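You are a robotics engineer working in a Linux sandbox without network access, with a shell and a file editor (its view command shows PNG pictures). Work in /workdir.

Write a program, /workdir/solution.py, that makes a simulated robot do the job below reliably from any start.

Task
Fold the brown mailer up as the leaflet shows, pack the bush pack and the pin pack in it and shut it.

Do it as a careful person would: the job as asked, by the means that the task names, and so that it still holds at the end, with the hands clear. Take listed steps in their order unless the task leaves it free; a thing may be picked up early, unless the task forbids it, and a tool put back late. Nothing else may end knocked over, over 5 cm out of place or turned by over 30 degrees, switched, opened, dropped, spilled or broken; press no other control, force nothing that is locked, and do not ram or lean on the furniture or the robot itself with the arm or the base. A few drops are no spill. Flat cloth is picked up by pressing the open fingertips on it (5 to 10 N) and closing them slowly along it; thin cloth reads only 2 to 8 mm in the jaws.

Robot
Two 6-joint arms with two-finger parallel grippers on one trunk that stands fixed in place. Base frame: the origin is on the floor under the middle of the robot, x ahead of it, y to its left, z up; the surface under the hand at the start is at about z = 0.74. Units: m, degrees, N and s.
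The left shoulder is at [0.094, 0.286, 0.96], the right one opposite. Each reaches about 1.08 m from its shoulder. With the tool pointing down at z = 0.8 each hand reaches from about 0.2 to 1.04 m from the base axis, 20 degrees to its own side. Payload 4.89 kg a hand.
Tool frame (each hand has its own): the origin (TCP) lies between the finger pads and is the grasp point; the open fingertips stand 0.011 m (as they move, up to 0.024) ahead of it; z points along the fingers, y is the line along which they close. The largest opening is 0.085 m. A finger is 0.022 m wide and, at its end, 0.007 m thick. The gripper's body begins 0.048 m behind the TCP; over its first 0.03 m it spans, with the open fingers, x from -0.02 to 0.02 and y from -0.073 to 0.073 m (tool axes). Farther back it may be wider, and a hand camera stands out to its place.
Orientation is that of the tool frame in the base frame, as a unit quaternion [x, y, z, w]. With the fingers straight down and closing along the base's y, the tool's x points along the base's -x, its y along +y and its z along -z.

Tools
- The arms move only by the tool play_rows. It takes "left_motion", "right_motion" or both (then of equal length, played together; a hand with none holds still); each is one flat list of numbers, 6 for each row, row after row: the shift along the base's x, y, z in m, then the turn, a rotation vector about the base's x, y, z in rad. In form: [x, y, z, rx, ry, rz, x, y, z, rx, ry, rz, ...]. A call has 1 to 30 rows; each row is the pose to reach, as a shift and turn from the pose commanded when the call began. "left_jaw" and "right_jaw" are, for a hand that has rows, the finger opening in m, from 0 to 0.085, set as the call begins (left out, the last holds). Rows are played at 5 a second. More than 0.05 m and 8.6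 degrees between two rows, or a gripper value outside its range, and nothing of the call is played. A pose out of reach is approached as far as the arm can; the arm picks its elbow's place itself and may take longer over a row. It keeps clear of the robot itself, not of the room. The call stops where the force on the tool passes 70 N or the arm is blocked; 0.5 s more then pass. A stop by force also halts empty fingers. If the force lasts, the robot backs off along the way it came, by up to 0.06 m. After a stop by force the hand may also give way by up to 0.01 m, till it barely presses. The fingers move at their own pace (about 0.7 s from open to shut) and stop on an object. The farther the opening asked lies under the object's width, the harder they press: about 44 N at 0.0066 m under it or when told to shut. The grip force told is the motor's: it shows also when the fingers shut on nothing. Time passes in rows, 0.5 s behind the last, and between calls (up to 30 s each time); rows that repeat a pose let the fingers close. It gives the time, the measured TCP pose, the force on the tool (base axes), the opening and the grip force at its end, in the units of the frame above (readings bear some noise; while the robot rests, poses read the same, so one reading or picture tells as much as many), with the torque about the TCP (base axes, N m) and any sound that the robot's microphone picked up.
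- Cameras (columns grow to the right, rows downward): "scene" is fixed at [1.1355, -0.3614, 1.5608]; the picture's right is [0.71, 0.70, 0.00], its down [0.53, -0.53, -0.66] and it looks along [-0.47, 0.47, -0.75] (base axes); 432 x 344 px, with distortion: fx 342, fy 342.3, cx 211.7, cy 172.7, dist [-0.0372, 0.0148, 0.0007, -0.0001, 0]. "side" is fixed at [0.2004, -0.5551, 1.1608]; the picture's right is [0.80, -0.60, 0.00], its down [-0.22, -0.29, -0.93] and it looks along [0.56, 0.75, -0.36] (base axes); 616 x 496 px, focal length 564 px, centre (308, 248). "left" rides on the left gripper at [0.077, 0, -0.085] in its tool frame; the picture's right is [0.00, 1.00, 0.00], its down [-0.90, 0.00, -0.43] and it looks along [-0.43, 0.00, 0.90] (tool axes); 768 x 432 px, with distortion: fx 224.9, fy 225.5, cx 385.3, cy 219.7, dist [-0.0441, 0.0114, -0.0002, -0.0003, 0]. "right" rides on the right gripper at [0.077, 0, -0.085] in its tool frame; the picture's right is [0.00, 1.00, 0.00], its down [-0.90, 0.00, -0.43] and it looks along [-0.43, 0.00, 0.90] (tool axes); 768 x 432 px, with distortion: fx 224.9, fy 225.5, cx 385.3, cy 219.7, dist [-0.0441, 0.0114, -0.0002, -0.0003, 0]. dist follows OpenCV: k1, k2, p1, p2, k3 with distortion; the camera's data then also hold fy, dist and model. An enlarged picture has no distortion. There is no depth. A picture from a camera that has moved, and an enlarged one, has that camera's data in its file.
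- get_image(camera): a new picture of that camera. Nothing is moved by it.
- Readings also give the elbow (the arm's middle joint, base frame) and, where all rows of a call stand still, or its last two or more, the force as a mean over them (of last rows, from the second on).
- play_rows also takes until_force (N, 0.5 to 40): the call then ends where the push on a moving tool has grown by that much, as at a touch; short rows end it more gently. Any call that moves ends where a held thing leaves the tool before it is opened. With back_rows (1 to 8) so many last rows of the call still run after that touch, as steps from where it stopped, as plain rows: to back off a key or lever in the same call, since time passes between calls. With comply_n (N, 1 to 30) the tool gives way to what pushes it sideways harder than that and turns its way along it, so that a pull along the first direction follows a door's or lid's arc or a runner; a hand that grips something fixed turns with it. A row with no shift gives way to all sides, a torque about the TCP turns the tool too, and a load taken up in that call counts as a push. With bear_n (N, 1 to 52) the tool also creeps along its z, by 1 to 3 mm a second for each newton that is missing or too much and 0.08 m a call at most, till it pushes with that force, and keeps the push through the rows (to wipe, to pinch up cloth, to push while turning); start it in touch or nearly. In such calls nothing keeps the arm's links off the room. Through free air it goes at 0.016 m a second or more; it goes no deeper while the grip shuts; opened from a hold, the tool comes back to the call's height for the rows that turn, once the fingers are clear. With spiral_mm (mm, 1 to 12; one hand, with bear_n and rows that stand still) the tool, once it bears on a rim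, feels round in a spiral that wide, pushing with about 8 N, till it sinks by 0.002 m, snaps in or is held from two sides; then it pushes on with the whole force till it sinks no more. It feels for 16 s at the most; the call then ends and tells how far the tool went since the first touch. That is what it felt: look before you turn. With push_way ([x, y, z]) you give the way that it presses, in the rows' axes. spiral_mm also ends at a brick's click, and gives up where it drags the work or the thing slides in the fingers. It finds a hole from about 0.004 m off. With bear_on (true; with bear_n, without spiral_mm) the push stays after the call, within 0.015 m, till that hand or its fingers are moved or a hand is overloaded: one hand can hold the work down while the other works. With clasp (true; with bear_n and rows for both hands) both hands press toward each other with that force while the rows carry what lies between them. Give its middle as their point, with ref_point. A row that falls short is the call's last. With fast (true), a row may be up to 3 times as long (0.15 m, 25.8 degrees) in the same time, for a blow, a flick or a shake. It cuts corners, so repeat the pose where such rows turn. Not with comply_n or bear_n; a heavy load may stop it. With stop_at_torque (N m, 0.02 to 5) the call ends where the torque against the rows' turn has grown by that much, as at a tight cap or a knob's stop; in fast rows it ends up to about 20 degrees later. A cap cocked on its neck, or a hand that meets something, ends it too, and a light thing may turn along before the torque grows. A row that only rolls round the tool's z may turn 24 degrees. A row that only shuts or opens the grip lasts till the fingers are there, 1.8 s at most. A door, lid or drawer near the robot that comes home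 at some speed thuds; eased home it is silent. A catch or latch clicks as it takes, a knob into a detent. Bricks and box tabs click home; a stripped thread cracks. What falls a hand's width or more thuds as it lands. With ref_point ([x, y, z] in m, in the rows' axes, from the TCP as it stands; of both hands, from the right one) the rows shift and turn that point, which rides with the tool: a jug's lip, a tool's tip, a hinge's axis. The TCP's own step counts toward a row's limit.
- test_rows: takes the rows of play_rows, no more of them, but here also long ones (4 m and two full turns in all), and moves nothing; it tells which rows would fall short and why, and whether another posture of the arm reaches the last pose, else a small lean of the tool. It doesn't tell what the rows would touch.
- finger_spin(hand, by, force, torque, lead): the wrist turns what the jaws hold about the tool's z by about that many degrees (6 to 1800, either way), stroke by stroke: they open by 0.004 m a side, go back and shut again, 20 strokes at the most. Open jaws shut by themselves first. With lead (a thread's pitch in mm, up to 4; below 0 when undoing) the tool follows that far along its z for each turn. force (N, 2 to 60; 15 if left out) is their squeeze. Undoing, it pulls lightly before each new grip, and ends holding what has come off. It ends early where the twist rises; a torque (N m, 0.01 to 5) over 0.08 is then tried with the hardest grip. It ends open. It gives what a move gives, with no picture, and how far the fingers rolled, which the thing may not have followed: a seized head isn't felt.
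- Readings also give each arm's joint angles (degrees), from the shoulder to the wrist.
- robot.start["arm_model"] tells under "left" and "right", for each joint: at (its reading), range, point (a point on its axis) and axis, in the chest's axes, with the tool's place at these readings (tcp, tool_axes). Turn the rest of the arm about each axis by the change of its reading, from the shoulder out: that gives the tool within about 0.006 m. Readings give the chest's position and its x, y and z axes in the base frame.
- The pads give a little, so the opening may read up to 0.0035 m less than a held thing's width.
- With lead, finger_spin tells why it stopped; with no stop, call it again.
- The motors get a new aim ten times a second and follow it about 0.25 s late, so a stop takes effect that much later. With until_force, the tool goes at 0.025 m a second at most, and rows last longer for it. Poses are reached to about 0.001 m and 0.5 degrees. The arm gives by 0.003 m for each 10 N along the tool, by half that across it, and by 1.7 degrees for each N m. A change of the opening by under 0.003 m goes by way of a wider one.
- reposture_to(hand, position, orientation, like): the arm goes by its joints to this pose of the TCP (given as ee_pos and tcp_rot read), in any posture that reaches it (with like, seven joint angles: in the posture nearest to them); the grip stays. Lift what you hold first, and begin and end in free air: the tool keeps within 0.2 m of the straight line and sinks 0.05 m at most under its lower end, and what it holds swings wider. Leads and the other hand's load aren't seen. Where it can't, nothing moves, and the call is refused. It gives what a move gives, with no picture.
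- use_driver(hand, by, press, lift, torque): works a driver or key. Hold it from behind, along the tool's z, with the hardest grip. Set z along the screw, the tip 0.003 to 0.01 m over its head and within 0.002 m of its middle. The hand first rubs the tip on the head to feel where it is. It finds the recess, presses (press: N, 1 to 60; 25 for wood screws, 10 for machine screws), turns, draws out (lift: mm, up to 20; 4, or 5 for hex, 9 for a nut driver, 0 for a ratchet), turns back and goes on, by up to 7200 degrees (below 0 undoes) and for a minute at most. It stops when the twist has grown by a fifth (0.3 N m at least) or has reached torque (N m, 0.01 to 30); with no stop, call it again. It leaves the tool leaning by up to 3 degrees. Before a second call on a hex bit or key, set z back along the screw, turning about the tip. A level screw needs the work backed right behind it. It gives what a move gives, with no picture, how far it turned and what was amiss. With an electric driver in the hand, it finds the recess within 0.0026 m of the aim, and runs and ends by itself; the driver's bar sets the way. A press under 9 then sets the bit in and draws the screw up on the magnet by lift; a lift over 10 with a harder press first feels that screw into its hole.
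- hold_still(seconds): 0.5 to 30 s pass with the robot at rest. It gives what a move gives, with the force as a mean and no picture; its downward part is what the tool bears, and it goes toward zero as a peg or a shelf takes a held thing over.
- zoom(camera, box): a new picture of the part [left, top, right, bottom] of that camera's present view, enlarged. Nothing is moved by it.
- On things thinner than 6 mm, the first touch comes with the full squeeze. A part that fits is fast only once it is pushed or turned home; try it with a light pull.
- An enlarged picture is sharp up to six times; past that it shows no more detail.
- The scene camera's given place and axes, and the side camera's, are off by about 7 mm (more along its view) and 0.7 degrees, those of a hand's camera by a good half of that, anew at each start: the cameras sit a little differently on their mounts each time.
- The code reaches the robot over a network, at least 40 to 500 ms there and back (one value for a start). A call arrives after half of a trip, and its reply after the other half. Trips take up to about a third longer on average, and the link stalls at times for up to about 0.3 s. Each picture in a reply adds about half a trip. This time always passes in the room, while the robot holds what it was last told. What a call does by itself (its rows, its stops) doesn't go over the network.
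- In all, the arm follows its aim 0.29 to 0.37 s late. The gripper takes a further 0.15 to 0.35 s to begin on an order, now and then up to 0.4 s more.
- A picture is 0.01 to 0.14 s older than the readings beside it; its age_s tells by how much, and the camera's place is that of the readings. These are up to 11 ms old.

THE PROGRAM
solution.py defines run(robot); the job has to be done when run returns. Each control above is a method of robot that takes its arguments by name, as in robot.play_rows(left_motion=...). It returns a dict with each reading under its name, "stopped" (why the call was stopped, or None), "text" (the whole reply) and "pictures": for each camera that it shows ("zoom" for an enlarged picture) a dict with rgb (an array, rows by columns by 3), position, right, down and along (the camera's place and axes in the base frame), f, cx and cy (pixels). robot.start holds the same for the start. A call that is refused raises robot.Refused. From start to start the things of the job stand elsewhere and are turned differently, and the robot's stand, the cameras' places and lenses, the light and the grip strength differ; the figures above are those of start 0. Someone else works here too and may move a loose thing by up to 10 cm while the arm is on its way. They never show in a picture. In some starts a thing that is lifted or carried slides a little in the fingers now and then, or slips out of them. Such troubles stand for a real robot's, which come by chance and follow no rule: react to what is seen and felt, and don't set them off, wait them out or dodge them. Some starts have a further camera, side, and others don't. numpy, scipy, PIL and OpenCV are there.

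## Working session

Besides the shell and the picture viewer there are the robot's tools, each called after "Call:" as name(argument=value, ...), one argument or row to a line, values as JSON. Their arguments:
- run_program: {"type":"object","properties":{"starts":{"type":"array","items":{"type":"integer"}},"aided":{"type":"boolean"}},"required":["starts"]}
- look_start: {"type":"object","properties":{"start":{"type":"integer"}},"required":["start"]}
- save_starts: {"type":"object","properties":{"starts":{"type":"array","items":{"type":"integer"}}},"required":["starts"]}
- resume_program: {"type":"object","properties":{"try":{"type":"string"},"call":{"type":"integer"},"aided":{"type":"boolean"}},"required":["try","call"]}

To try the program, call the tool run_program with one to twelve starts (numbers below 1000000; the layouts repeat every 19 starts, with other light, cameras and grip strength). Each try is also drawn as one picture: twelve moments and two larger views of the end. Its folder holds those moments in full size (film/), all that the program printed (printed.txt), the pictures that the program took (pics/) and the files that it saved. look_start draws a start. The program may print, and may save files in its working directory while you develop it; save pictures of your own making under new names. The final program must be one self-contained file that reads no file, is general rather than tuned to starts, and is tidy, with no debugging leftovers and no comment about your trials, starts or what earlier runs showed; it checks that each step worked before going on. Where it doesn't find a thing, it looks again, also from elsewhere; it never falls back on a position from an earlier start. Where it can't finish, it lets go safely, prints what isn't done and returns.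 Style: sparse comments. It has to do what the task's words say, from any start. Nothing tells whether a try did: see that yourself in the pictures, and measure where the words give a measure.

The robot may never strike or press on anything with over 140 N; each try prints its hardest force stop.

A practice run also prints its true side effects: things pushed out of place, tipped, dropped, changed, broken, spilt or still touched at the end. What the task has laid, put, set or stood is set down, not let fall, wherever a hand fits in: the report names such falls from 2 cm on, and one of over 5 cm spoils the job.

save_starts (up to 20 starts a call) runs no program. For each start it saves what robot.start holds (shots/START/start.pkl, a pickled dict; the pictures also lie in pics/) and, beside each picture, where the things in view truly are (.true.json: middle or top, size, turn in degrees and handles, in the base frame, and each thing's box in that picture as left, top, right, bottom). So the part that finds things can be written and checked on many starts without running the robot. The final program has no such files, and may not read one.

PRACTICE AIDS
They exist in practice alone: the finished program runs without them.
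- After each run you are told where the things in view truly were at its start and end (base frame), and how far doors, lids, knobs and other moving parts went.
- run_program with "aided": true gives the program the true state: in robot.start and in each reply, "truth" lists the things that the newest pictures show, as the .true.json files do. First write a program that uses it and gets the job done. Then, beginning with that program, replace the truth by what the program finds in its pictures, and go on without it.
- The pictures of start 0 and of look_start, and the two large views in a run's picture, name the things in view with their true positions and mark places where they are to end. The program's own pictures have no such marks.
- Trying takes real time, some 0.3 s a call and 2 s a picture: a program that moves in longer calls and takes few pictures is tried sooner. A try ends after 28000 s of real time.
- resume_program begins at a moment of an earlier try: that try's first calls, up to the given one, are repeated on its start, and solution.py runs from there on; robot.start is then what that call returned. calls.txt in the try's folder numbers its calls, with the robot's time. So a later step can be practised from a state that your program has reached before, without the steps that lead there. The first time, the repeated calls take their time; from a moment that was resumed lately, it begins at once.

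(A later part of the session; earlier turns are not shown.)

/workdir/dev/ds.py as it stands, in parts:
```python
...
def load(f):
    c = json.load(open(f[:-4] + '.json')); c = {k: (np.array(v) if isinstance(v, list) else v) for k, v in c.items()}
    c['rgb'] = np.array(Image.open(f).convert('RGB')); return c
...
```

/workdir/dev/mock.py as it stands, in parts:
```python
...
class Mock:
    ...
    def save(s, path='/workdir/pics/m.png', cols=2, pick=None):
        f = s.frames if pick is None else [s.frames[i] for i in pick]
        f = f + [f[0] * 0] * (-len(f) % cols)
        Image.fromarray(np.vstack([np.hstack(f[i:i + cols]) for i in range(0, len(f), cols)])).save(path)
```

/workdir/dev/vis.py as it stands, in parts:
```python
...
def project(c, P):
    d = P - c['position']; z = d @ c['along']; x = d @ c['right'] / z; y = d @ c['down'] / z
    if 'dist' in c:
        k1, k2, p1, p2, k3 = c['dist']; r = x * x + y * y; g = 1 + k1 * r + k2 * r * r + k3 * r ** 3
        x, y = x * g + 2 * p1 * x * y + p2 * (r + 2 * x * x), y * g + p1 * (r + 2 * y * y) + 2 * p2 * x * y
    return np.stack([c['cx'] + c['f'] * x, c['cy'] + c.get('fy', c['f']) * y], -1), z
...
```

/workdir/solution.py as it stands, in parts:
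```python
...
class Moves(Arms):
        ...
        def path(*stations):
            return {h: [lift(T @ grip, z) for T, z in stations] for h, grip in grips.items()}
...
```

View /workdir/pics/ends040.png

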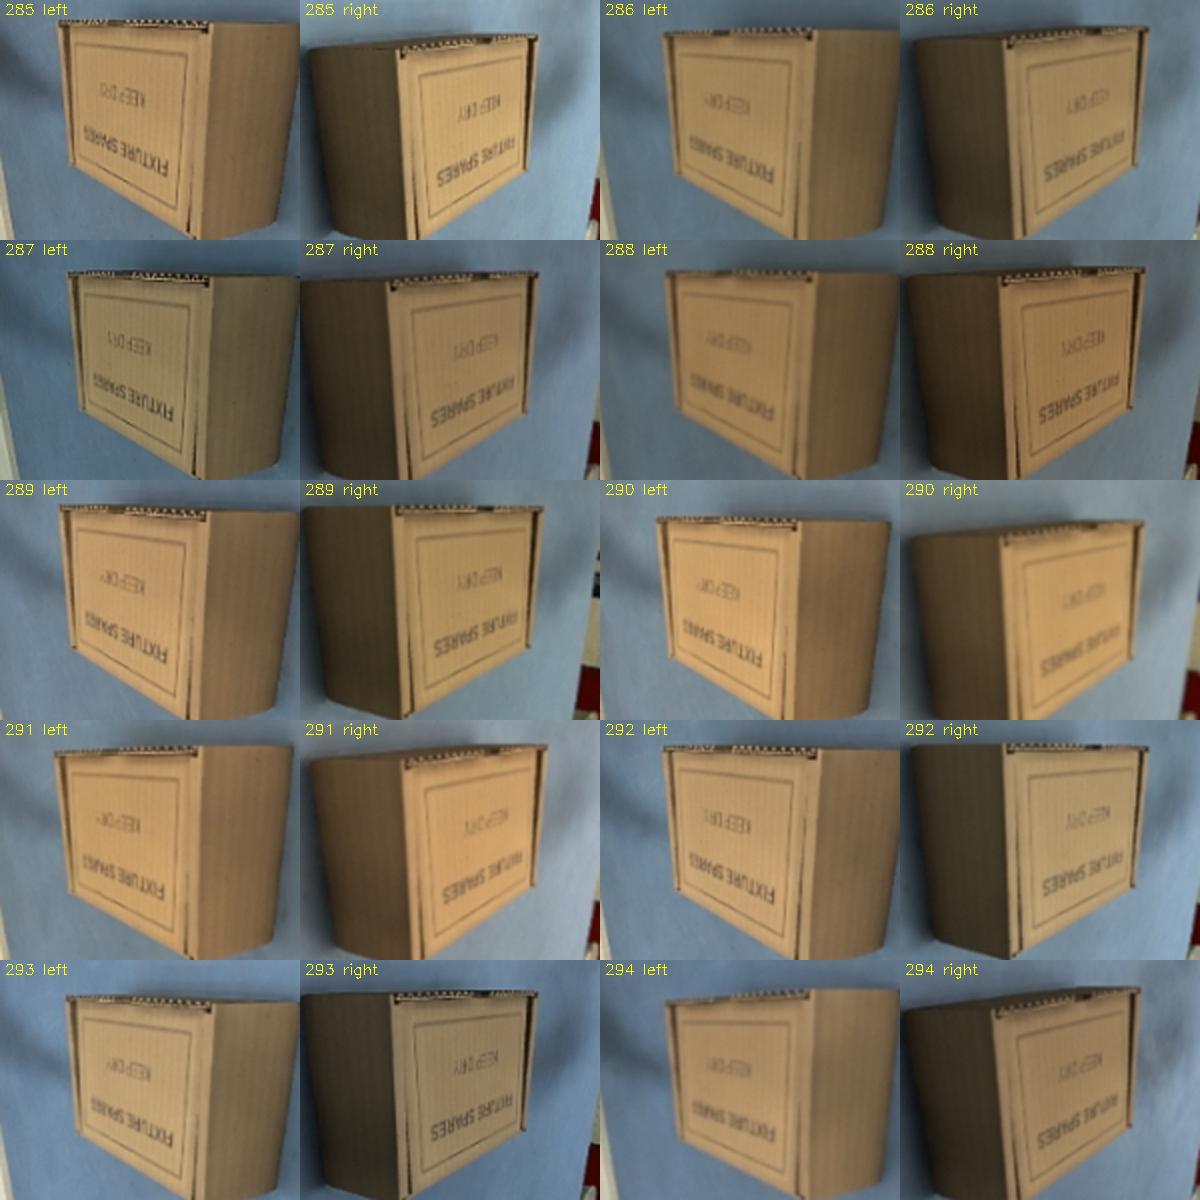

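View /workdir/pics/leaf.png

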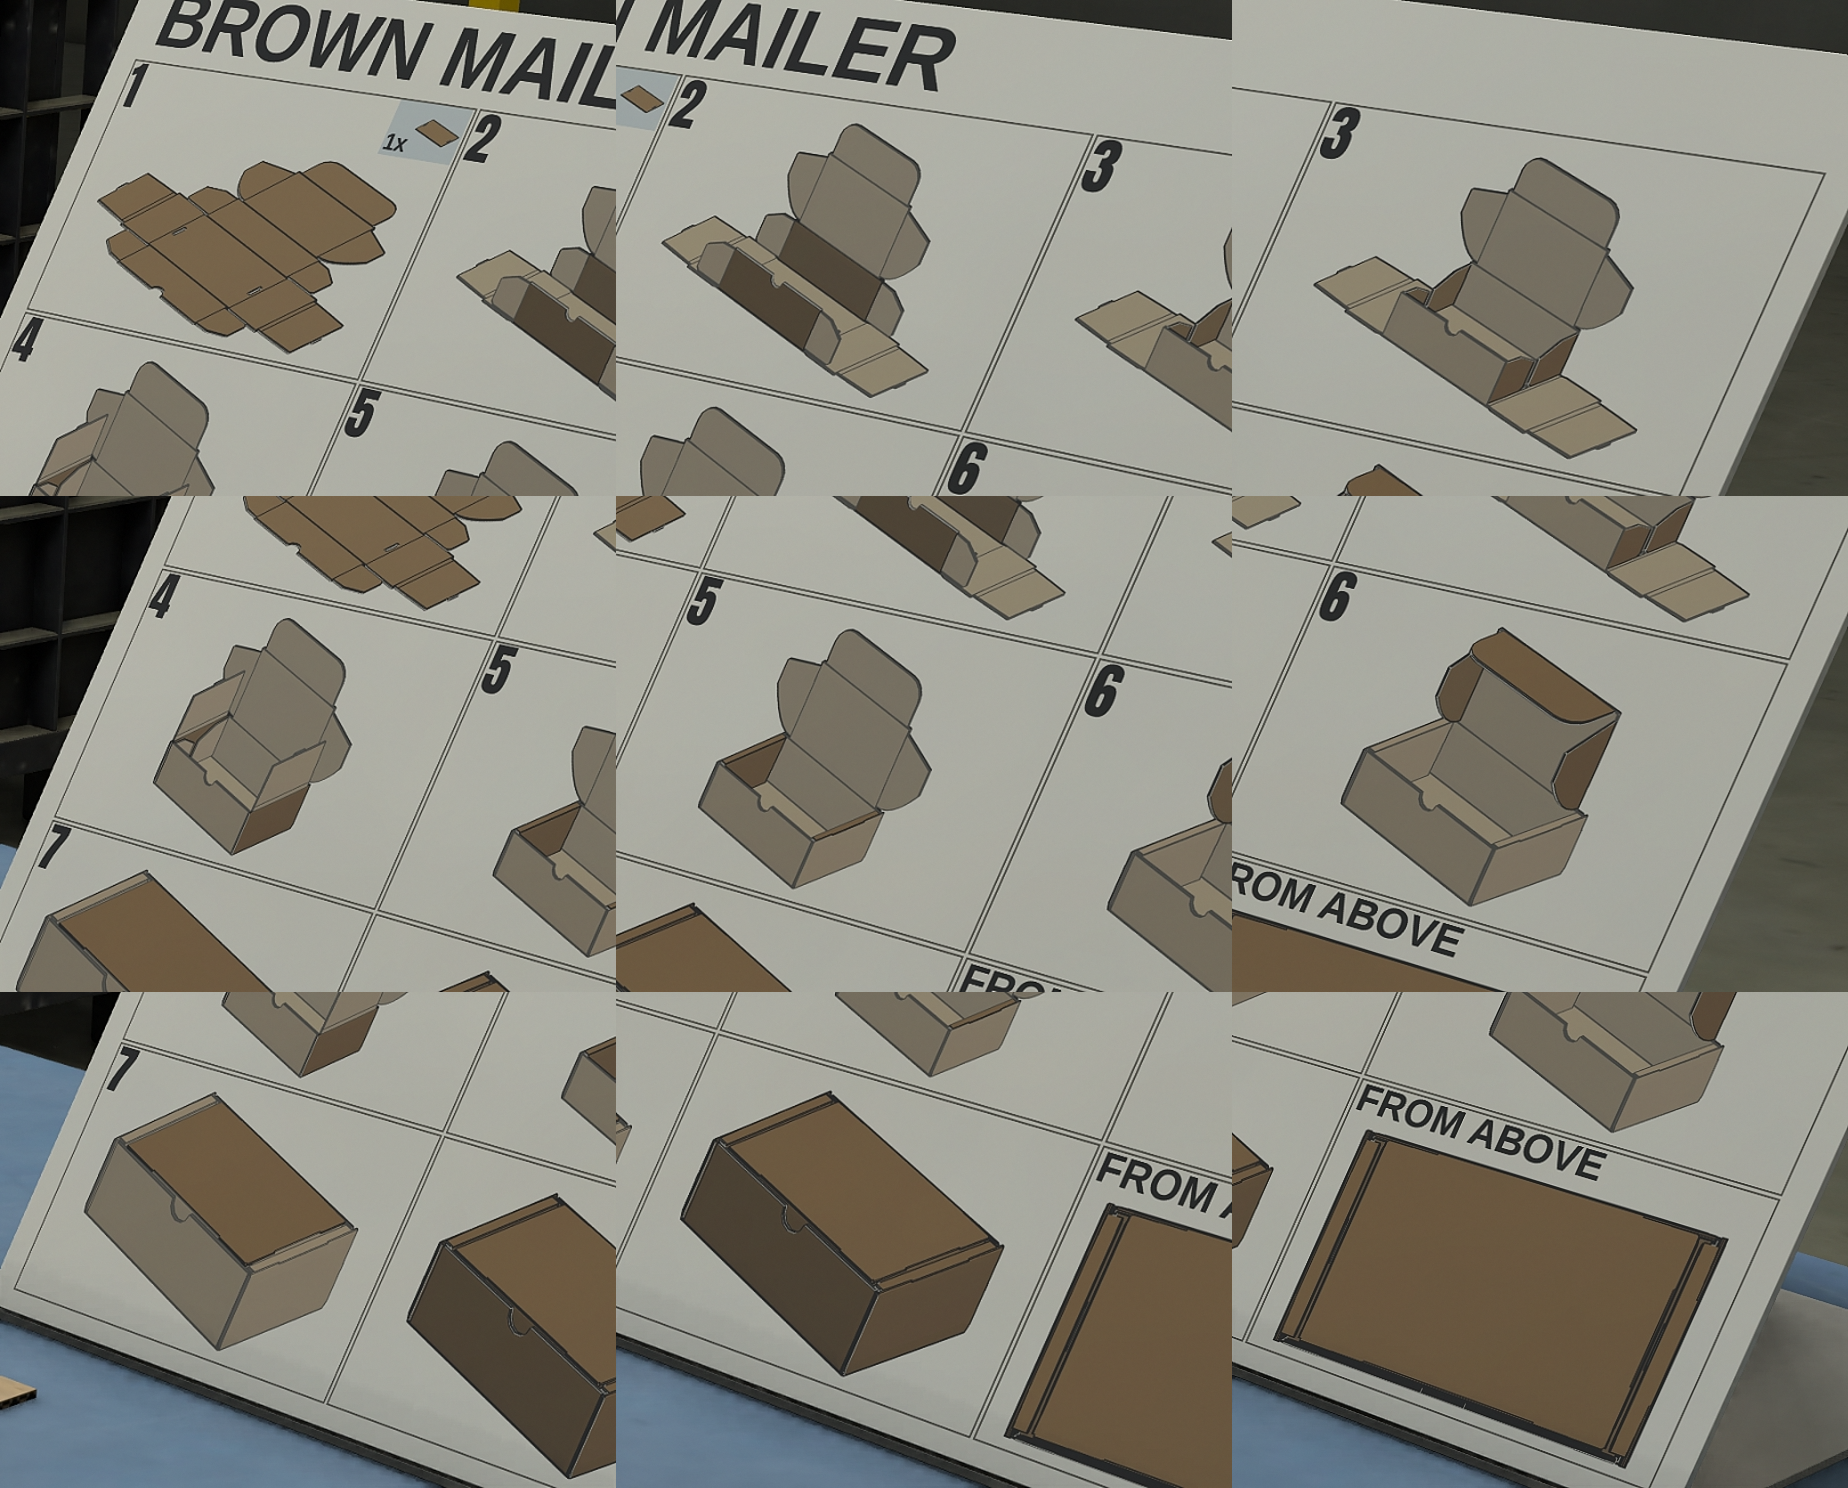

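Call:
run_program(
  starts=[295,296,297,298,299,300,301,302,303],
)

```text
start 295: the program ran to its end; ended at 824 s after 360 calls; force stops 0; side effects: none; picture: runs/041_start295/film.png
truly, at the start (base frame, m): brown mailer middle [0.757, -0.049, 0.741], turned -174.0 degrees; bush pack middle [0.718, 0.342, 0.748], turned -164.0 degrees; brown mailer inside top [0.757, -0.053, 0.743], turned -174.0 degrees; pin pack middle [0.676, -0.416, 0.748], turned 25.0 degrees; brown mailer right lid wing middle [0.676, -0.218, 0.741], turned to 0.0 degrees (shut 90.0, open 0.0); brown mailer tuck flap middle [0.781, -0.282, 0.741], turned to -0.0 degrees (shut 90.0, open 0.0); brown mailer lid middle [0.773, -0.208, 0.741], turned to -0.0 degrees (shut 90.0, open 0.0); brown mailer right back ear middle [0.658, -0.139, 0.741], turned to 0.0 degrees (shut 90.0, open 0.0); brown mailer right front ear middle [0.642, 0.019, 0.741], turned to -0.0 degrees (shut 90.0, open 0.0); brown mailer back wall middle [0.765, -0.129, 0.741], turned to -0.0 degrees (shut 90.0, open 0.0); brown mailer left lid wing middle [0.871, -0.198, 0.741], turned to 0.0 degrees (shut 90.0, open 0.0); brown mailer right inner wall middle [0.576, -0.068, 0.741], turned to -0.0 degrees (shut 90.0, open 0.0); brown mailer right wall top middle [0.608, -0.065, 0.741], turned to -0.0 degrees (shut 90.0, open 0.0); brown mailer right outer wall middle [0.64, -0.061, 0.741], turned to -0.0 degrees (shut 90.0, open 0.0); brown mailer front wall middle [0.748, 0.031, 0.741], turned to 0.0 degrees (shut 90.0, open 0.0); brown mailer left back ear middle [0.872, -0.117, 0.741], turned to 0.0 degrees (shut 90.0, open 0.0)
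truly, at the end (base frame, m): brown mailer middle [0.658, 0.079, 0.741], turned -90.0 degrees; bush pack middle [0.661, 0.08, 0.751], turned -179.0 degrees; brown mailer inside top [0.662, 0.079, 0.743], turned -90.0 degrees; pin pack middle [0.659, 0.083, 0.767], turned 90.0 degrees; brown mailer left wall top middle [0.659, 0.164, 0.799], turned to 92.1 degrees (shut 90.0, open 0.0); brown mailer left front ear middle [0.63, 0.164, 0.769], turned to 89.4 degrees (shut 90.0, open 0.0); brown mailer left outer wall middle [0.659, 0.167, 0.771], turned to 89.5 degrees (shut 90.0, open 0.0); brown mailer left inner wall middle [0.658, 0.16, 0.771], turned to 87.2 degrees (shut 90.0, open 0.0); brown mailer left lid wing middle [0.66, 0.154, 0.776], turned to 93.7 degrees (shut 90.0, open 0.0); brown mailer left back ear middle [0.687, 0.164, 0.769], turned to 89.4 degrees (shut 90.0, open 0.0); brown mailer lid middle [0.659, 0.079, 0.797], turned to 92.3 degrees (shut 90.0, open 0.0); brown mailer front wall middle [0.607, 0.079, 0.77], turned to 90.1 degrees (shut 90.0, open 0.0); brown mailer tuck flap middle [0.61, 0.079, 0.769], turned to 87.2 degrees (shut 90.0, open 0.0); brown mailer back wall middle [0.71, 0.079, 0.771], turned to 90.4 degrees (shut 90.0, open 0.0)
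truly, parts that move: brown mailer right lid wing turns from 90 (shut) to 0 (open) degrees: 0 at the start, 0 to 159.7 on the way, 91.8 at the end; brown mailer tuck flap turns from 90 (shut) to 0 (open) degrees: -0 at the start, -2.8 to 117.4 on the way, 87.2 at the end; brown mailer lid turns from 90 (shut) to 0 (open) degrees: -0 at the start, -39.6 to 92.3 on the way, 92.3 at the end; brown mailer right back ear turns from 90 (shut) to 0 (open) degrees: 0 at the start, -38.8 to 152.3 on the way, 89.4 at the end; brown mailer right front ear turns from 90 (shut) to 0 (open) degrees: -0 at the start, -43 to 157.7 on the way, 89.4 at the end; brown mailer back wall turns from 90 (shut) to 0 (open) degrees: -0 at the start, -0.1 to 150.9 on the way, 90.4 at the end; brown mailer left lid wing turns from 90 (shut) to 0 (open) degrees: 0 at the start, 0 to 163.2 on the way, 93.7 at the end; brown mailer right inner wall turns from 90 (shut) to 0 (open) degrees: -0 at the start, -0 to 108.7 on the way, 87.8 at the end

start 296: the program ran to its end; ended at 751 s after 333 calls; force stops 0; side effects: none; picture: runs/041_start296/film.png
truly, at the start (base frame, m): brown mailer middle [0.783, -0.166, 0.741], turned -39.0 degrees; bush pack middle [0.757, 0.145, 0.748], turned 0.0 degrees; brown mailer inside top [0.785, -0.162, 0.743], turned -39.0 degrees; pin pack middle [0.846, -0.481, 0.748], turned 45.0 degrees; brown mailer front wall middle [0.733, -0.228, 0.741], turned to 0.0 degrees (shut 90.0, open 0.0); brown mailer right front ear middle [0.817, -0.294, 0.741], turned to -0.0 degrees (shut 90.0, open 0.0); brown mailer left front ear middle [0.649, -0.16, 0.741], turned to -0.0 degrees (shut 90.0, open 0.0); brown mailer left inner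 wall middle [0.641, -0.053, 0.741], turned to -0.0 degrees (shut 90.0, open 0.0); brown mailer left wall top middle [0.665, -0.072, 0.741], turned to -0.0 degrees (shut 90.0, open 0.0); brown mailer right outer wall middle [0.874, -0.239, 0.741], turned to -0.0 degrees (shut 90.0, open 0.0); brown mailer right wall top middle [0.9, -0.259, 0.741], turned to -0.0 degrees (shut 90.0, open 0.0); brown mailer left outer wall middle [0.691, -0.092, 0.741], turned to -0.0 degrees (shut 90.0, open 0.0); brown mailer left back ear middle [0.748, -0.037, 0.741], turned to 0.0 degrees (shut 90.0, open 0.0); brown mailer right inner wall middle [0.924, -0.279, 0.741], turned to -0.0 degrees (shut 90.0, open 0.0); brown mailer left lid wing middle [0.806, 0.02, 0.741], turned to 0.0 degrees (shut 90.0, open 0.0); brown mailer back wall middle [0.833, -0.103, 0.741], turned to -0.0 degrees (shut 90.0, open 0.0)
truly, at the end (base frame, m): brown mailer middle [0.707, 0.082, 0.741], turned -89.0 degrees; bush pack middle [0.708, 0.081, 0.751], turned 1.0 degrees; brown mailer inside top [0.711, 0.082, 0.743], turned -89.0 degrees; pin pack middle [0.707, 0.081, 0.767], turned 90.0 degrees; brown mailer left wall top middle [0.706, 0.168, 0.799], turned to 91.3 degrees (shut 90.0, open 0.0); brown mailer left front ear middle [0.677, 0.167, 0.769], turned to 89.4 degrees (shut 90.0, open 0.0); brown mailer left outer wall middle [0.706, 0.171, 0.771], turned to 89.5 degrees (shut 90.0, open 0.0); brown mailer left inner wall middle [0.706, 0.164, 0.771], turned to 88.0 degrees (shut 90.0, open 0.0); brown mailer left lid wing middle [0.708, 0.158, 0.776], turned to 92.8 degrees (shut 90.0, open 0.0); brown mailer left back ear middle [0.735, 0.168, 0.769], turned to 89.4 degrees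 (shut 90.0, open 0.0); brown mailer front wall middle [0.655, 0.082, 0.77], turned to 90.5 degrees (shut 90.0, open 0.0); brown mailer lid middle [0.708, 0.082, 0.797], turned to 92.7 degrees (shut 90.0, open 0.0); brown mailer tuck flap middle [0.658, 0.082, 0.769], turned to 86.8 degrees (shut 90.0, open 0.0)
truly, parts that move: brown mailer front wall turns from 90 (shut) to 0 (open) degrees: 0 at the start, 0 to 150.4 on the way, 90.5 at the end; brown mailer right front ear turns from 90 (shut) to 0 (open) degrees: -0 at the start, -35.1 to 156.2 on the way, 89.4 at the end; brown mailer left front ear turns from 90 (shut) to 0 (open) degrees: -0 at the start, -35.1 to 154.4 on the way, 89.4 at the end; brown mailer left inner wall turns from 90 (shut) to 0 (open) degrees: -0 at the start, -0 to 108.3 on the way, 88 at the end; brown mailer left wall top turns from 90 (shut) to 0 (open) degrees: -0 at the start, -0 to 99.3 on the way, 91.3 at the end; brown mailer right outer wall turns from 90 (shut) to 0 (open) degrees: -0 at the start, -0 to 90.4 on the way, 89.5 at the end; brown mailer right wall top turns from 90 (shut) to 0 (open) degrees: -0 at the start, -0.1 to 99.2 on the way, 89 at the end; brown mailer left outer wall turns from 90 (shut) to 0 (open) degrees: -0 at the start, -1.7 to 90.4 on the way, 89.5 at the end

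start 297: the program ran to its end; ended at 838 s after 344 calls; force stops 0; side effects: none; picture: runs/041_start297/film.png
truly, at the start (base frame, m): brown mailer middle [0.788, -0.073, 0.741], turned 147.0 degrees; bush pack middle [0.756, 0.189, 0.748], turned -138.0 degrees; brown mailer inside top [0.785, -0.076, 0.743], turned 147.0 degrees; pin pack middle [0.821, -0.334, 0.748], turned 164.0 degrees; brown mailer tuck flap middle [0.66, -0.27, 0.741], turned to -0.0 degrees (shut 90.0, open 0.0); brown mailer right lid wing middle [0.618, -0.153, 0.741], turned to 0.0 degrees (shut 90.0, open 0.0); brown mailer right inner wall middle [0.636, 0.026, 0.741], turned to -0.0 degrees (shut 90.0, open 0.0); brown mailer right front ear middle [0.741, 0.052, 0.741], turned to -0.0 degrees (shut 90.0, open 0.0); brown mailer lid middle [0.701, -0.207, 0.741], turned to -0.0 degrees (shut 90.0, open 0.0); brown mailer right wall top middle [0.662, 0.009, 0.741], turned to -0.0 degrees (shut 90.0, open 0.0); brown mailer right outer wall middle [0.689, -0.009, 0.741], turned to -0.0 degrees (shut 90.0, open 0.0); brown mailer right back ear middle [0.654, -0.081, 0.741], turned to 0.0 degrees (shut 90.0, open 0.0); brown mailer back wall middle [0.744, -0.141, 0.741], turned to -0.0 degrees (shut 90.0, open 0.0); brown mailer left lid wing middle [0.783, -0.26, 0.741], turned to 0.0 degrees (shut 90.0, open 0.0); brown mailer front wall middle [0.831, -0.006, 0.741], turned to 0.0 degrees (shut 90.0, open 0.0); brown mailer left back ear middle [0.834, -0.198, 0.741], turned to 0.0 degrees (shut 90.0, open 0.0)
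truly, at the end (base frame, m): brown mailer middle [0.708, 0.078, 0.741], turned -91.0 degrees; bush pack middle [0.71, 0.077, 0.751], turned 180.0 degrees; brown mailer inside top [0.712, 0.078, 0.743], turned -91.0 degrees; pin pack middle [0.709, 0.075, 0.767], turned 88.0 degrees; brown mailer left wall top middle [0.71, 0.163, 0.799], turned to 91.6 degrees (shut 90.0, open 0.0); brown mailer left front ear middle [0.68, 0.164, 0.769], turned to 89.4 degrees (shut 90.0, open 0.0); brown mailer left outer wall middle [0.71, 0.167, 0.771], turned to 89.5 degrees (shut 90.0, open 0.0); brown mailer left inner wall middle [0.709, 0.159, 0.771], turned to 87.6 degrees (shut 90.0, open 0.0); brown mailer left lid wing middle [0.711, 0.154, 0.776], turned to 93.0 degrees (shut 90.0, open 0.0); brown mailer left back ear middle [0.738, 0.163, 0.769], turned to 89.5 degrees (shut 90.0, open 0.0); brown mailer front wall middle [0.657, 0.079, 0.77], turned to 89.3 degrees (shut 90.0, open 0.0); brown mailer tuck flap middle [0.66, 0.079, 0.769], turned to 88.1 degrees (shut 90.0, open 0.0); brown mailer lid middle [0.709, 0.078, 0.797], turned to 91.5 degrees (shut 90.0, open 0.0)
truly, parts that move: brown mailer tuck flap turns from 90 (shut) to 0 (open) degrees: -0 at the start, -4.6 to 120 on the way, 88.1 at the end; brown mailer right lid wing turns from 90 (shut) to 0 (open) degrees: 0 at the start, 0 to 158.4 on the way, 91.1 at the end; brown mailer right inner wall turns from 90 (shut) to 0 (open) degrees: -0 at the start, -0 to 107.8 on the way, 89.6 at the end; brown mailer right front ear turns from 90 (shut) to 0 (open) degrees: -0 at the start, -45.4 to 152.6 on the way, 89.4 at the end; brown mailer lid turns from 90 (shut) to 0 (open) degrees: -0 at the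 start, -40.1 to 91.5 on the way, 91.5 at the end; brown mailer right wall top turns from 90 (shut) to 0 (open) degrees: -0 at the start, -0 to 99.2 on the way, 89.7 at the end; brown mailer right outer wall turns from 90 (shut) to 0 (open) degrees: -0 at the start, -0 to 90.4 on the way, 89.5 at the end; brown mailer right back ear turns from 90 (shut) to 0 (open) degrees: 0 at the start, -62.4 to 153.6 on the way, 89.5 at the end

start 298: the program ran to its end; ended at 767 s after 337 calls; force stops 0; side effects: none; picture: runs/041_start298/film.png
truly, at the start (base frame, m): brown mailer middle [0.788, 0.138, 0.741], turned -62.0 degrees; bush pack middle [0.756, 0.429, 0.748], turned 78.0 degrees; brown mailer inside top [0.792, 0.14, 0.743], turned -62.0 degrees; pin pack middle [0.748, -0.245, 0.748], turned 168.0 degrees; brown mailer left inner wall middle [0.703, 0.298, 0.741], turned to -0.0 degrees (shut 90.0, open 0.0); brown mailer left wall top middle [0.718, 0.27, 0.741], turned to -0.0 degrees (shut 90.0, open 0.0); brown mailer left outer wall middle [0.733, 0.242, 0.741], turned to -0.0 degrees (shut 90.0, open 0.0); brown mailer left front ear middle [0.668, 0.196, 0.741], turned to -0.0 degrees (shut 90.0, open 0.0); brown mailer left back ear middle [0.808, 0.27, 0.741], turned to 0.0 degrees (shut 90.0, open 0.0); brown mailer left lid wing middle [0.883, 0.3, 0.741], turned to 0.0 degrees (shut 90.0, open 0.0); brown mailer right front ear middle [0.769, 0.006, 0.741], turned to -0.0 degrees (shut 90.0, open 0.0); brown mailer front wall middle [0.718, 0.1, 0.741], turned to 0.0 degrees (shut 90.0, open 0.0); brown mailer back wall middle [0.86, 0.176, 0.741], turned to -0.0 degrees (shut 90.0, open 0.0)
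truly, at the end (base frame, m): brown mailer middle [0.706, 0.081, 0.741], turned -88.0 degrees; bush pack middle [0.708, 0.081, 0.751], turned 2.0 degrees; brown mailer inside top [0.71, 0.081, 0.743], turned -88.0 degrees; pin pack middle [0.708, 0.08, 0.767], turned 92.0 degrees; brown mailer left wall top middle [0.704, 0.166, 0.799], turned to 91.4 degrees (shut 90.0, open 0.0); brown mailer left front ear middle [0.675, 0.165, 0.769], turned to 89.4 degrees (shut 90.0, open 0.0); brown mailer left outer wall middle [0.704, 0.169, 0.771], turned to 89.5 degrees (shut 90.0, open 0.0); brown mailer left inner wall middle [0.704, 0.162, 0.771], turned to 87.9 degrees (shut 90.0, open 0.0); brown mailer left lid wing middle [0.705, 0.157, 0.776], turned to 92.3 degrees (shut 90.0, open 0.0); brown mailer left back ear middle [0.732, 0.167, 0.769], turned to 89.5 degrees (shut 90.0, open 0.0); brown mailer lid middle [0.707, 0.081, 0.797], turned to 91.4 degrees (shut 90.0, open 0.0); brown mailer front wall middle [0.655, 0.079, 0.77], turned to 89.2 degrees (shut 90.0, open 0.0); brown mailer tuck flap middle [0.658, 0.079, 0.769], turned to 88.2 degrees (shut 90.0, open 0.0)
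truly, parts that move: brown mailer left inner wall turns from 90 (shut) to 0 (open) degrees: -0 at the start, -0 to 109.1 on the way, 87.9 at the end; brown mailer left wall top turns from 90 (shut) to 0 (open) degrees: -0 at the start, -0 to 99.3 on the way, 91.4 at the end; brown mailer left outer wall turns from 90 (shut) to 0 (open) degrees: -0 at the start, -1.7 to 90.4 on the way, 89.5 at the end; brown mailer left front ear turns from 90 (shut) to 0 (open) degrees: -0 at the start, -36.4 to 157.3 on the way, 89.4 at the end; brown mailer left back ear turns from 90 (shut) to 0 (open) degrees: 0 at the start, -51.5 to 152.8 on the way, 89.5 at the end; brown mailer left lid wing turns from 90 (shut) to 0 (open) degrees: 0 at the start, 0 to 159.7 on the way, 92.3 at the end; brown mailer right front ear turns from 90 (shut) to 0 (open) degrees: -0 at the start, -36.4 to 155.1 on the way, 89.4 at the end; brown mailer front wall turns from 90 (shut) to 0 (open) degrees: 0 at the start, 0 to 150.7 on the way, 89.2 at the end

start 299: the program ran to its end; ended at 802 s after 327 calls; force stops 0; side effects: none; picture: runs/041_start299/film.png
truly, at the start (base frame, m): brown mailer middle [0.777, -0.06, 0.741], turned -85.0 degrees; bush pack middle [0.932, 0.207, 0.748], turned -159.0 degrees; brown mailer inside top [0.781, -0.059, 0.743], turned -85.0 degrees; pin pack middle [0.873, -0.523, 0.748], turned -107.0 degrees; brown mailer right inner wall middle [0.792, -0.24, 0.741], turned to -0.0 degrees (shut 90.0, open 0.0); brown mailer right wall top middle [0.79, -0.209, 0.741], turned to -0.0 degrees (shut 90.0, open 0.0); brown mailer right front ear middle [0.707, -0.173, 0.741], turned to -0.0 degrees (shut 90.0, open 0.0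); brown mailer right outer wall middle [0.787, -0.177, 0.741], turned to -0.0 degrees (shut 90.0, open 0.0); brown mailer right back ear middle [0.865, -0.16, 0.741], turned to 0.0 degrees (shut 90.0, open 0.0); brown mailer front wall middle [0.697, -0.066, 0.741], turned to 0.0 degrees (shut 90.0, open 0.0); brown mailer right lid wing middle [0.944, -0.144, 0.741], turned to 0.0 degrees (shut 90.0, open 0.0); brown mailer back wall middle [0.858, -0.053, 0.741], turned to -0.0 degrees (shut 90.0, open 0.0)
truly, at the end (base frame, m): brown mailer middle [0.758, 0.081, 0.741], turned -88.0 degrees; bush pack middle [0.761, 0.08, 0.751], turned -178.0 degrees; brown mailer inside top [0.762, 0.081, 0.743], turned -88.0 degrees; pin pack middle [0.759, 0.081, 0.767], turned -89.0 degrees; brown mailer left wall top middle [0.755, 0.166, 0.799], turned to 90.6 degrees (shut 90.0, open 0.0); brown mailer left front ear middle [0.726, 0.165, 0.769], turned to 89.4 degrees (shut 90.0, open 0.0); brown mailer left outer wall middle [0.755, 0.17, 0.771], turned to 89.5 degrees (shut 90.0, open 0.0); brown mailer left inner wall middle [0.755, 0.162, 0.771], turned to 88.7 degrees (shut 90.0, open 0.0); brown mailer left lid wing middle [0.758, 0.157, 0.776], turned to 91.8 degrees (shut 90.0, open 0.0); brown mailer left back ear middle [0.784, 0.167, 0.769], turned to 89.4 degrees (shut 90.0, open 0.0); brown mailer front wall middle [0.707, 0.079, 0.77], turned to 90.9 degrees (shut 90.0, open 0.0); brown mailer tuck flap middle [0.71, 0.079, 0.769], turned to 86.4 degrees (shut 90.0, open 0.0); brown mailer lid middle [0.76, 0.081, 0.797], turned to 93.0 degrees (shut 90.0, open 0.0)
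truly, parts that move: brown mailer right inner wall turns from 90 (shut) to 0 (open) degrees: -0 at the start, -0 to 109 on the way, 87.6 at the end; brown mailer right wall top turns from 90 (shut) to 0 (open) degrees: -0 at the start, -0.2 to 99 on the way, 91.7 at the end; brown mailer right front ear turns from 90 (shut) to 0 (open) degrees: -0 at the start, -31.3 to 156.9 on the way, 89.4 at the end; brown mailer right outer wall turns from 90 (shut) to 0 (open) degrees: -0 at the start, -0 to 90.4 on the way, 89.5 at the end; brown mailer right back ear turns from 90 (shut) to 0 (open) degrees: 0 at the start, -38.6 to 152.6 on the way, 89.4 at the end; brown mailer front wall turns from 90 (shut) to 0 (open) degrees: 0 at the start, 0 to 149.5 on the way, 90.9 at the end; brown mailer right lid wing turns from 90 (shut) to 0 (open) degrees: 0 at the start, 0 to 158.8 on the way, 91.6 at the end; brown mailer back wall turns from 90 (shut) to 0 (open) degrees: -0 at the start, -0 to 150.9 on the way, 89.6 at the end

start 300: the program ran to its end; ended at 820 s after 367 calls; force stops 0; side effects: none; picture: runs/041_start300/film.png
truly, at the start (base frame, m): brown mailer middle [0.757, 0.074, 0.741], turned 127.0 degrees; bush pack middle [0.843, 0.38, 0.748], turned -105.0 degrees; brown mailer inside top [0.754, 0.072, 0.743], turned 127.0 degrees; pin pack middle [0.802, -0.225, 0.748], turned -161.0 degrees; brown mailer tuck flap middle [0.569, -0.066, 0.741], turned to -0.0 degrees (shut 90.0, open 0.0); brown mailer left lid wing middle [0.688, -0.1, 0.741], turned to 0.0 degrees (shut 90.0, open 0.0); brown mailer right inner wall middle [0.649, 0.219, 0.741], turned to 0.0 degrees (shut 90.0, open 0.0); brown mailer right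 wall top middle [0.667, 0.194, 0.741], turned to -0.0 degrees (shut 90.0, open 0.0); brown mailer lid middle [0.629, -0.021, 0.741], turned to -0.0 degrees (shut 90.0, open 0.0); brown mailer right outer wall middle [0.687, 0.168, 0.741], turned to -0.0 degrees (shut 90.0, open 0.0); brown mailer right back ear middle [0.629, 0.113, 0.741], turned to 0.0 degrees (shut 90.0, open 0.0); brown mailer left back ear middle [0.758, -0.059, 0.741], turned to 0.0 degrees (shut 90.0, open 0.0); brown mailer right front ear middle [0.756, 0.207, 0.741], turned to -0.0 degrees (shut 90.0, open 0.0); brown mailer back wall middle [0.692, 0.026, 0.741], turned to -0.0 degrees (shut 90.0, open 0.0); brown mailer right lid wing middle [0.57, 0.057, 0.741], turned to 0.0 degrees (shut 90.0, open 0.0); brown mailer left outer wall middle [0.827, -0.02, 0.741], turned to -0.0 degrees (shut 90.0, open 0.0)
truly, at the end (base frame, m): brown mailer middle [0.71, 0.081, 0.741], turned -90.0 degrees; bush pack middle [0.714, 0.08, 0.751], turned -179.0 degrees; brown mailer inside top [0.714, 0.081, 0.743], turned -90.0 degrees; pin pack middle [0.711, 0.082, 0.767], turned -90.0 degrees; brown mailer left wall top middle [0.709, 0.166, 0.799], turned to 92.5 degrees (shut 90.0, open 0.0); brown mailer left front ear middle [0.68, 0.166, 0.769], turned to 89.4 degrees (shut 90.0, open 0.0); brown mailer left outer wall middle [0.709, 0.169, 0.771], turned to 89.5 degrees (shut 90.0, open 0.0); brown mailer left inner wall middle [0.709, 0.162, 0.771], turned to 86.8 degrees (shut 90.0, open 0.0); brown mailer left lid wing middle [0.712, 0.157, 0.776], turned to 91.8 degrees (shut 90.0, open 0.0); brown mailer left back ear middle [0.738, 0.166, 0.769], turned to 89.4 degrees (shut 90.0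, open 0.0); brown mailer front wall middle [0.658, 0.081, 0.77], turned to 90.8 degrees (shut 90.0, open 0.0); brown mailer lid middle [0.711, 0.081, 0.797], turned to 92.9 degrees (shut 90.0, open 0.0); brown mailer tuck flap middle [0.661, 0.081, 0.769], turned to 86.5 degrees (shut 90.0, open 0.0)
truly, parts that move: brown mailer tuck flap turns from 90 (shut) to 0 (open) degrees: -0 at the start, -4.2 to 119.3 on the way, 86.5 at the end; brown mailer left lid wing turns from 90 (shut) to 0 (open) degrees: 0 at the start, 0 to 159.6 on the way, 91.8 at the end; brown mailer right inner wall turns from 90 (shut) to 0 (open) degrees: 0 at the start, 0 to 108.7 on the way, 88.4 at the end; brown mailer right wall top turns from 90 (shut) to 0 (open) degrees: -0 at the start, -0.3 to 99.4 on the way, 90.8 at the end; brown mailer lid turns from 90 (shut) to 0 (open) degrees: -0 at the start, -37.2 to 92.9 on the way, 92.9 at the end; brown mailer right outer wall turns from 90 (shut) to 0 (open) degrees: -0 at the start, -0 to 90.4 on the way, 89.5 at the end; brown mailer right back ear turns from 90 (shut) to 0 (open) degrees: 0 at the start, -50.8 to 151.1 on the way, 89.4 at the end; brown mailer left back ear turns from 90 (shut) to 0 (open) degrees: 0 at the start, -50.8 to 153.9 on the way, 89.4 at the end

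start 301: the program ran to its end; ended at 826 s after 360 calls; force stops 0; side effects: none; picture: runs/041_start301/film.png
truly, at the start (base frame, m): brown mailer middle [0.804, 0.004, 0.741], turned 178.0 degrees; bush pack middle [0.667, 0.22, 0.748], turned 46.0 degrees; brown mailer inside top [0.803, 0.0, 0.743], turned 178.0 degrees; pin pack middle [0.637, -0.276, 0.748], turned -24.0 degrees; brown mailer right lid wing middle [0.7, -0.152, 0.741], turned to 0.0 degrees (shut 90.0, open 0.0); brown mailer tuck flap middle [0.795, -0.23, 0.741], turned to -0.0 degrees (shut 90.0, open 0.0); brown mailer right front ear middle [0.699, 0.088, 0.741], turned to -0.0 degrees (shut 90.0, open 0.0); brown mailer right inner wall middle [0.622, 0.011, 0.741], turned to -0.0 degrees (shut 90.0, open 0.0); brown mailer lid middle [0.798, -0.155, 0.741], turned to -0.0 degrees (shut 90.0, open 0.0); brown mailer right back ear middle [0.693, -0.071, 0.741], turned to 0.0 degrees (shut 90.0, open 0.0); brown mailer right wall top middle [0.654, 0.01, 0.741], turned to -0.0 degrees (shut 90.0, open 0.0); brown mailer right outer wall middle [0.686, 0.009, 0.741], turned to -0.0 degrees (shut 90.0, open 0.0); brown mailer back wall middle [0.801, -0.076, 0.741], turned to -0.0 degrees (shut 90.0, open 0.0); brown mailer left lid wing middle [0.896, -0.159, 0.741], turned to 0.0 degrees (shut 90.0, open 0.0); brown mailer front wall middle [0.807, 0.085, 0.741], turned to 0.0 degrees (shut 90.0, open 0.0)
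truly, at the end (base frame, m): brown mailer middle [0.656, 0.082, 0.741], turned -88.0 degrees; bush pack middle [0.658, 0.08, 0.751], turned 2.0 degrees; brown mailer inside top [0.66, 0.082, 0.743], turned -88.0 degrees; pin pack middle [0.657, 0.079, 0.767], turned -87.0 degrees; brown mailer left wall top middle [0.653, 0.167, 0.799], turned to 90.8 degrees (shut 90.0, open 0.0); brown mailer left front ear middle [0.624, 0.166, 0.769], turned to 89.4 degrees (shut 90.0, open 0.0); brown mailer left outer wall middle [0.653, 0.17, 0.771], turned to 89.5 degrees (shut 90.0, open 0.0); brown mailer left inner wall middle [0.653, 0.163, 0.771], turned to 88.5 degrees (shut 90.0, open 0.0); brown mailer left lid wing middle [0.655, 0.158, 0.776], turned to 92.4 degrees (shut 90.0, open 0.0); brown mailer left back ear middle [0.681, 0.168, 0.769], turned to 89.5 degrees (shut 90.0, open 0.0); brown mailer lid middle [0.657, 0.082, 0.797], turned to 91.5 degrees (shut 90.0, open 0.0); brown mailer front wall middle [0.605, 0.08, 0.77], turned to 89.3 degrees (shut 90.0, open 0.0); brown mailer tuck flap middle [0.608, 0.08, 0.769], turned to 88.0 degrees (shut 90.0, open 0.0); brown mailer back wall middle [0.707, 0.084, 0.771], turned to 91.1 degrees (shut 90.0, open 0.0)
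truly, parts that move: brown mailer right lid wing turns from 90 (shut) to 0 (open) degrees: 0 at the start, 0 to 161.1 on the way, 92.4 at the end; brown mailer tuck flap turns from 90 (shut) to 0 (open) degrees: -0 at the start, -4.6 to 115.4 on the way, 88 at the end; brown mailer right front ear turns from 90 (shut) to 0 (open) degrees: -0 at the start, -39.8 to 154.6 on the way, 89.4 at the end; brown mailer right inner wall turns from 90 (shut) to 0 (open) degrees: -0 at the start, -0 to 109.1 on the way, 91.3 at the end; brown mailer lid turns from 90 (shut) to 0 (open) degrees: -0 at the start, -38.8 to 91.5 on the way, 91.5 at the end; brown mailer right back ear turns from 90 (shut) to 0 (open) degrees: 0 at the start, -68.4 to 155.2 on the way, 89.5 at the end; brown mailer right wall top turns from 90 (shut) to 0 (open) degrees: -0 at the start, -0.1 to 99.3 on the way, 88 at the end; brown mailer right outer wall turns from 90 (shut) to 0 (open) degrees: -0 at the start, -0 to 90.4 on the way, 89.5 at the end

start 302: the program ran to its end; ended at 798 s after 344 calls; force stops 0; side effects: none; picture: runs/041_start302/film.png
truly, at the start (base frame, m): brown mailer middle [0.775, -0.006, 0.741], turned -136.0 degrees; bush pack middle [0.715, 0.271, 0.748], turned -121.0 degrees; brown mailer inside top [0.778, -0.009, 0.743], turned -136.0 degrees; pin pack middle [0.652, -0.246, 0.748], turned 97.0 degrees; brown mailer right inner wall middle [0.644, -0.131, 0.741], turned to 0.0 degrees (shut 90.0, open 0.0); brown mailer right wall top middle [0.667, -0.11, 0.741], turned to -0.0 degrees (shut 90.0, open 0.0); brown mailer right outer wall middle [0.69, -0.087, 0.741], turned to -0.0 degrees (shut 90.0, open 0.0); brown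 mailer right front ear middle [0.643, -0.023, 0.741], turned to -0.0 degrees (shut 90.0, open 0.0); brown mailer right back ear middle [0.753, -0.137, 0.741], turned to 0.0 degrees (shut 90.0, open 0.0); brown mailer left front ear middle [0.798, 0.126, 0.741], turned to -0.0 degrees (shut 90.0, open 0.0); brown mailer right lid wing middle [0.815, -0.189, 0.741], turned to 0.0 degrees (shut 90.0, open 0.0); brown mailer front wall middle [0.72, 0.052, 0.741], turned to 0.0 degrees (shut 90.0, open 0.0); brown mailer back wall middle [0.831, -0.064, 0.741], turned to -0.0 degrees (shut 90.0, open 0.0); brown mailer left inner wall middle [0.906, 0.12, 0.741], turned to -0.0 degrees (shut 90.0, open 0.0); brown mailer left wall top middle [0.883, 0.098, 0.741], turned to -0.0 degrees (shut 90.0, open 0.0); brown mailer left outer wall middle [0.86, 0.076, 0.741], turned to -0.0 degrees (shut 90.0, open 0.0)
truly, at the end (base frame, m): brown mailer middle [0.708, 0.082, 0.741], turned -90.0 degrees; bush pack middle [0.711, 0.08, 0.751], turned -180.0 degrees; brown mailer inside top [0.712, 0.082, 0.743], turned -90.0 degrees; pin pack middle [0.708, 0.079, 0.767], turned 90.0 degrees; brown mailer left wall top middle [0.708, 0.167, 0.8], turned to 88.9 degrees (shut 90.0, open 0.0); brown mailer left front ear middle [0.679, 0.167, 0.769], turned to 89.4 degrees (shut 90.0, open 0.0); brown mailer left outer wall middle [0.708, 0.17, 0.771], turned to 89.5 degrees (shut 90.0, open 0.0); brown mailer left inner wall middle [0.708, 0.163, 0.771], turned to 90.4 degrees (shut 90.0, open 0.0); brown mailer left lid wing middle [0.71, 0.158, 0.776], turned to 93.2 degrees (shut 90.0, open 0.0); brown mailer left back ear middle [0.737, 0.167, 0.769], turned to 89.4 degrees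 (shut 90.0, open 0.0); brown mailer front wall middle [0.656, 0.082, 0.77], turned to 90.5 degrees (shut 90.0, open 0.0); brown mailer lid middle [0.709, 0.082, 0.797], turned to 92.4 degrees (shut 90.0, open 0.0); brown mailer tuck flap middle [0.659, 0.082, 0.77], turned to 87.0 degrees (shut 90.0, open 0.0)
truly, parts that move: brown mailer right inner wall turns from 90 (shut) to 0 (open) degrees: 0 at the start, 0 to 109.3 on the way, 89.5 at the end; brown mailer right wall top turns from 90 (shut) to 0 (open) degrees: -0 at the start, -0.3 to 99.1 on the way, 89.7 at the end; brown mailer right outer wall turns from 90 (shut) to 0 (open) degrees: -0 at the start, -0 to 90.4 on the way, 89.5 at the end; brown mailer right front ear turns from 90 (shut) to 0 (open) degrees: -0 at the start, -45.4 to 157 on the way, 89.4 at the end; brown mailer right back ear turns from 90 (shut) to 0 (open) degrees: 0 at the start, -62.1 to 151 on the way, 89.4 at the end; brown mailer left front ear turns from 90 (shut) to 0 (open) degrees: -0 at the start, -45.4 to 156.4 on the way, 89.4 at the end; brown mailer right lid wing turns from 90 (shut) to 0 (open) degrees: 0 at the start, 0 to 159.2 on the way, 91.7 at the end; brown mailer front wall turns from 90 (shut) to 0 (open) degrees: 0 at the start, 0 to 153 on the way, 90.5 at the end

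start 303: the program ran to its end; ended at 832 s after 338 calls; force stops 0; side effects: none; picture: runs/041_start303/film.png
truly, at the start (base frame, m): brown mailer middle [0.848, 0.08, 0.741], turned 39.0 degrees; bush pack middle [0.8, 0.383, 0.748], turned 51.0 degrees; brown mailer inside top [0.845, 0.083, 0.743], turned 39.0 degrees; pin pack middle [0.785, -0.271, 0.748], turned -13.0 degrees; brown mailer left inner wall middle [0.706, -0.033, 0.741], turned to -0.0 degrees (shut 90.0, open 0.0); brown mailer left wall top middle [0.731, -0.014, 0.741], turned to -0.0 degrees (shut 90.0, open 0.0); brown mailer left outer wall middle [0.756, 0.007, 0.741], turned to -0.0 degrees (shut 90.0, open 0.0); brown mailer left front ear middle [0.813, -0.049, 0.741], turned to -0.0 degrees (shut 90.0, open 0.0); brown mailer left back ear middle [0.714, 0.075, 0.741], turned to 0.0 degrees (shut 90.0, open 0.0); brown mailer tuck flap middle [0.701, 0.263, 0.741], turned to -0.0 degrees (shut 90.0, open 0.0); brown mailer left lid wing middle [0.671, 0.143, 0.741], turned to 0.0 degrees (shut 90.0, open 0.0); brown mailer lid middle [0.748, 0.204, 0.741], turned to -0.0 degrees (shut 90.0, open 0.0); brown mailer front wall middle [0.898, 0.017, 0.741], turned to 0.0 degrees (shut 90.0, open 0.0)
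truly, at the end (base frame, m): brown mailer middle [0.766, 0.083, 0.741], turned -88.0 degrees; bush pack middle [0.77, 0.084, 0.751], turned 3.0 degrees; brown mailer inside top [0.77, 0.083, 0.743], turned -88.0 degrees; pin pack middle [0.768, 0.082, 0.767], turned -88.0 degrees; brown mailer left wall top middle [0.763, 0.168, 0.8], turned to 89.6 degrees (shut 90.0, open 0.0); brown mailer left front ear middle [0.734, 0.167, 0.769], turned to 89.4 degrees (shut 90.0, open 0.0); brown mailer left outer wall middle [0.763, 0.172, 0.771], turned to 89.5 degrees (shut 90.0, open 0.0); brown mailer left inner wall middle [0.763, 0.165, 0.771], turned to 89.7 degrees (shut 90.0, open 0.0); brown mailer left lid wing middle [0.764, 0.159, 0.776], turned to 94.4 degrees (shut 90.0, open 0.0); brown mailer left back ear middle [0.791, 0.169, 0.769], turned to 89.5 degrees (shut 90.0, open 0.0); brown mailer front wall middle [0.714, 0.082, 0.77], turned to 89.2 degrees (shut 90.0, open 0.0); brown mailer tuck flap middle [0.717, 0.082, 0.769], turned to 88.1 degrees (shut 90.0, open 0.0); brown mailer lid middle [0.766, 0.083, 0.797], turned to 91.4 degrees (shut 90.0, open 0.0)
truly, parts that move: brown mailer left inner wall turns from 90 (shut) to 0 (open) degrees: -0 at the start, -0 to 109.3 on the way, 89.7 at the end; brown mailer left wall top turns from 90 (shut) to 0 (open) degrees: -0 at the start, -0 to 99 on the way, 89.6 at the end; brown mailer left outer wall turns from 90 (shut) to 0 (open) degrees: -0 at the start, -1.1 to 90.4 on the way, 89.5 at the end; brown mailer left front ear turns from 90 (shut) to 0 (open) degrees: -0 at the start, -43.9 to 156.7 on the way, 89.4 at the end; brown mailer left back ear turns from 90 (shut) to 0 (open) degrees: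 0 at the start, -38.4 to 152.1 on the way, 89.5 at the end; brown mailer tuck flap turns from 90 (shut) to 0 (open) degrees: -0 at the start, -3 to 118.8 on the way, 88.1 at the end; brown mailer left lid wing turns from 90 (shut) to 0 (open) degrees: 0 at the start, 0 to 163.3 on the way, 94.4 at the end; brown mailer lid turns from 90 (shut) to 0 (open) degrees: -0 at the start, -38.7 to 91.4 on the way, 91.4 at the end
```

```bash
cd /workdir; cat runs/04[01]_start*/printed.txt | wc -c; cat runs/04[01]_start*/calls.txt | cut -d' ' -f4- | sort | uniq -c | sort -rn | head; cmp solution.py runs/040_start285/solution.py && cmp solution.py runs/041_start303/solution.py && echo same; python3 - <<'E'
import glob, numpy as np, cv2, sys
from PIL import Image
sys.path.insert(0,'dev'); import vis
ends={295:(.658,.079),296:(.707,.082),297:(.708,.078),298:(.706,.081),299:(.758,.081),300:(.71,.081),301:(.656,.082),302:(.708,.082),303:(.766,.083)}
tiles=[]
for s,(x,y) in ends.items():
    for h in ('left','right'):
        f=sorted(glob.glob(f'runs/041_start{s}/pics/*_{h}.png'))[-1]; c=vis.load(f)
        uv,_=vis.project(c,np.array([x,y,.775])); u,v=uv.astype(int)
        a=np.pad(c['rgb'],((80,80),(80,80),(0,0)))[v+20:v+140,u+5:u+155]
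        a=cv2.resize(a,(200,160),interpolation=cv2.INTER_CUBIC); cv2.putText(a,f'{s} {h}',(4,14),0,.5,(255,255,0),1); tiles.append(a)
Image.fromarray(np.vstack([np.hstack(tiles[i:i+6]) for i in range(0,18,6)])).save('pics/ends041.png')
E
```

```text
0
   5174 play_rows
   1118 get_image
    152 hold_still
same
```

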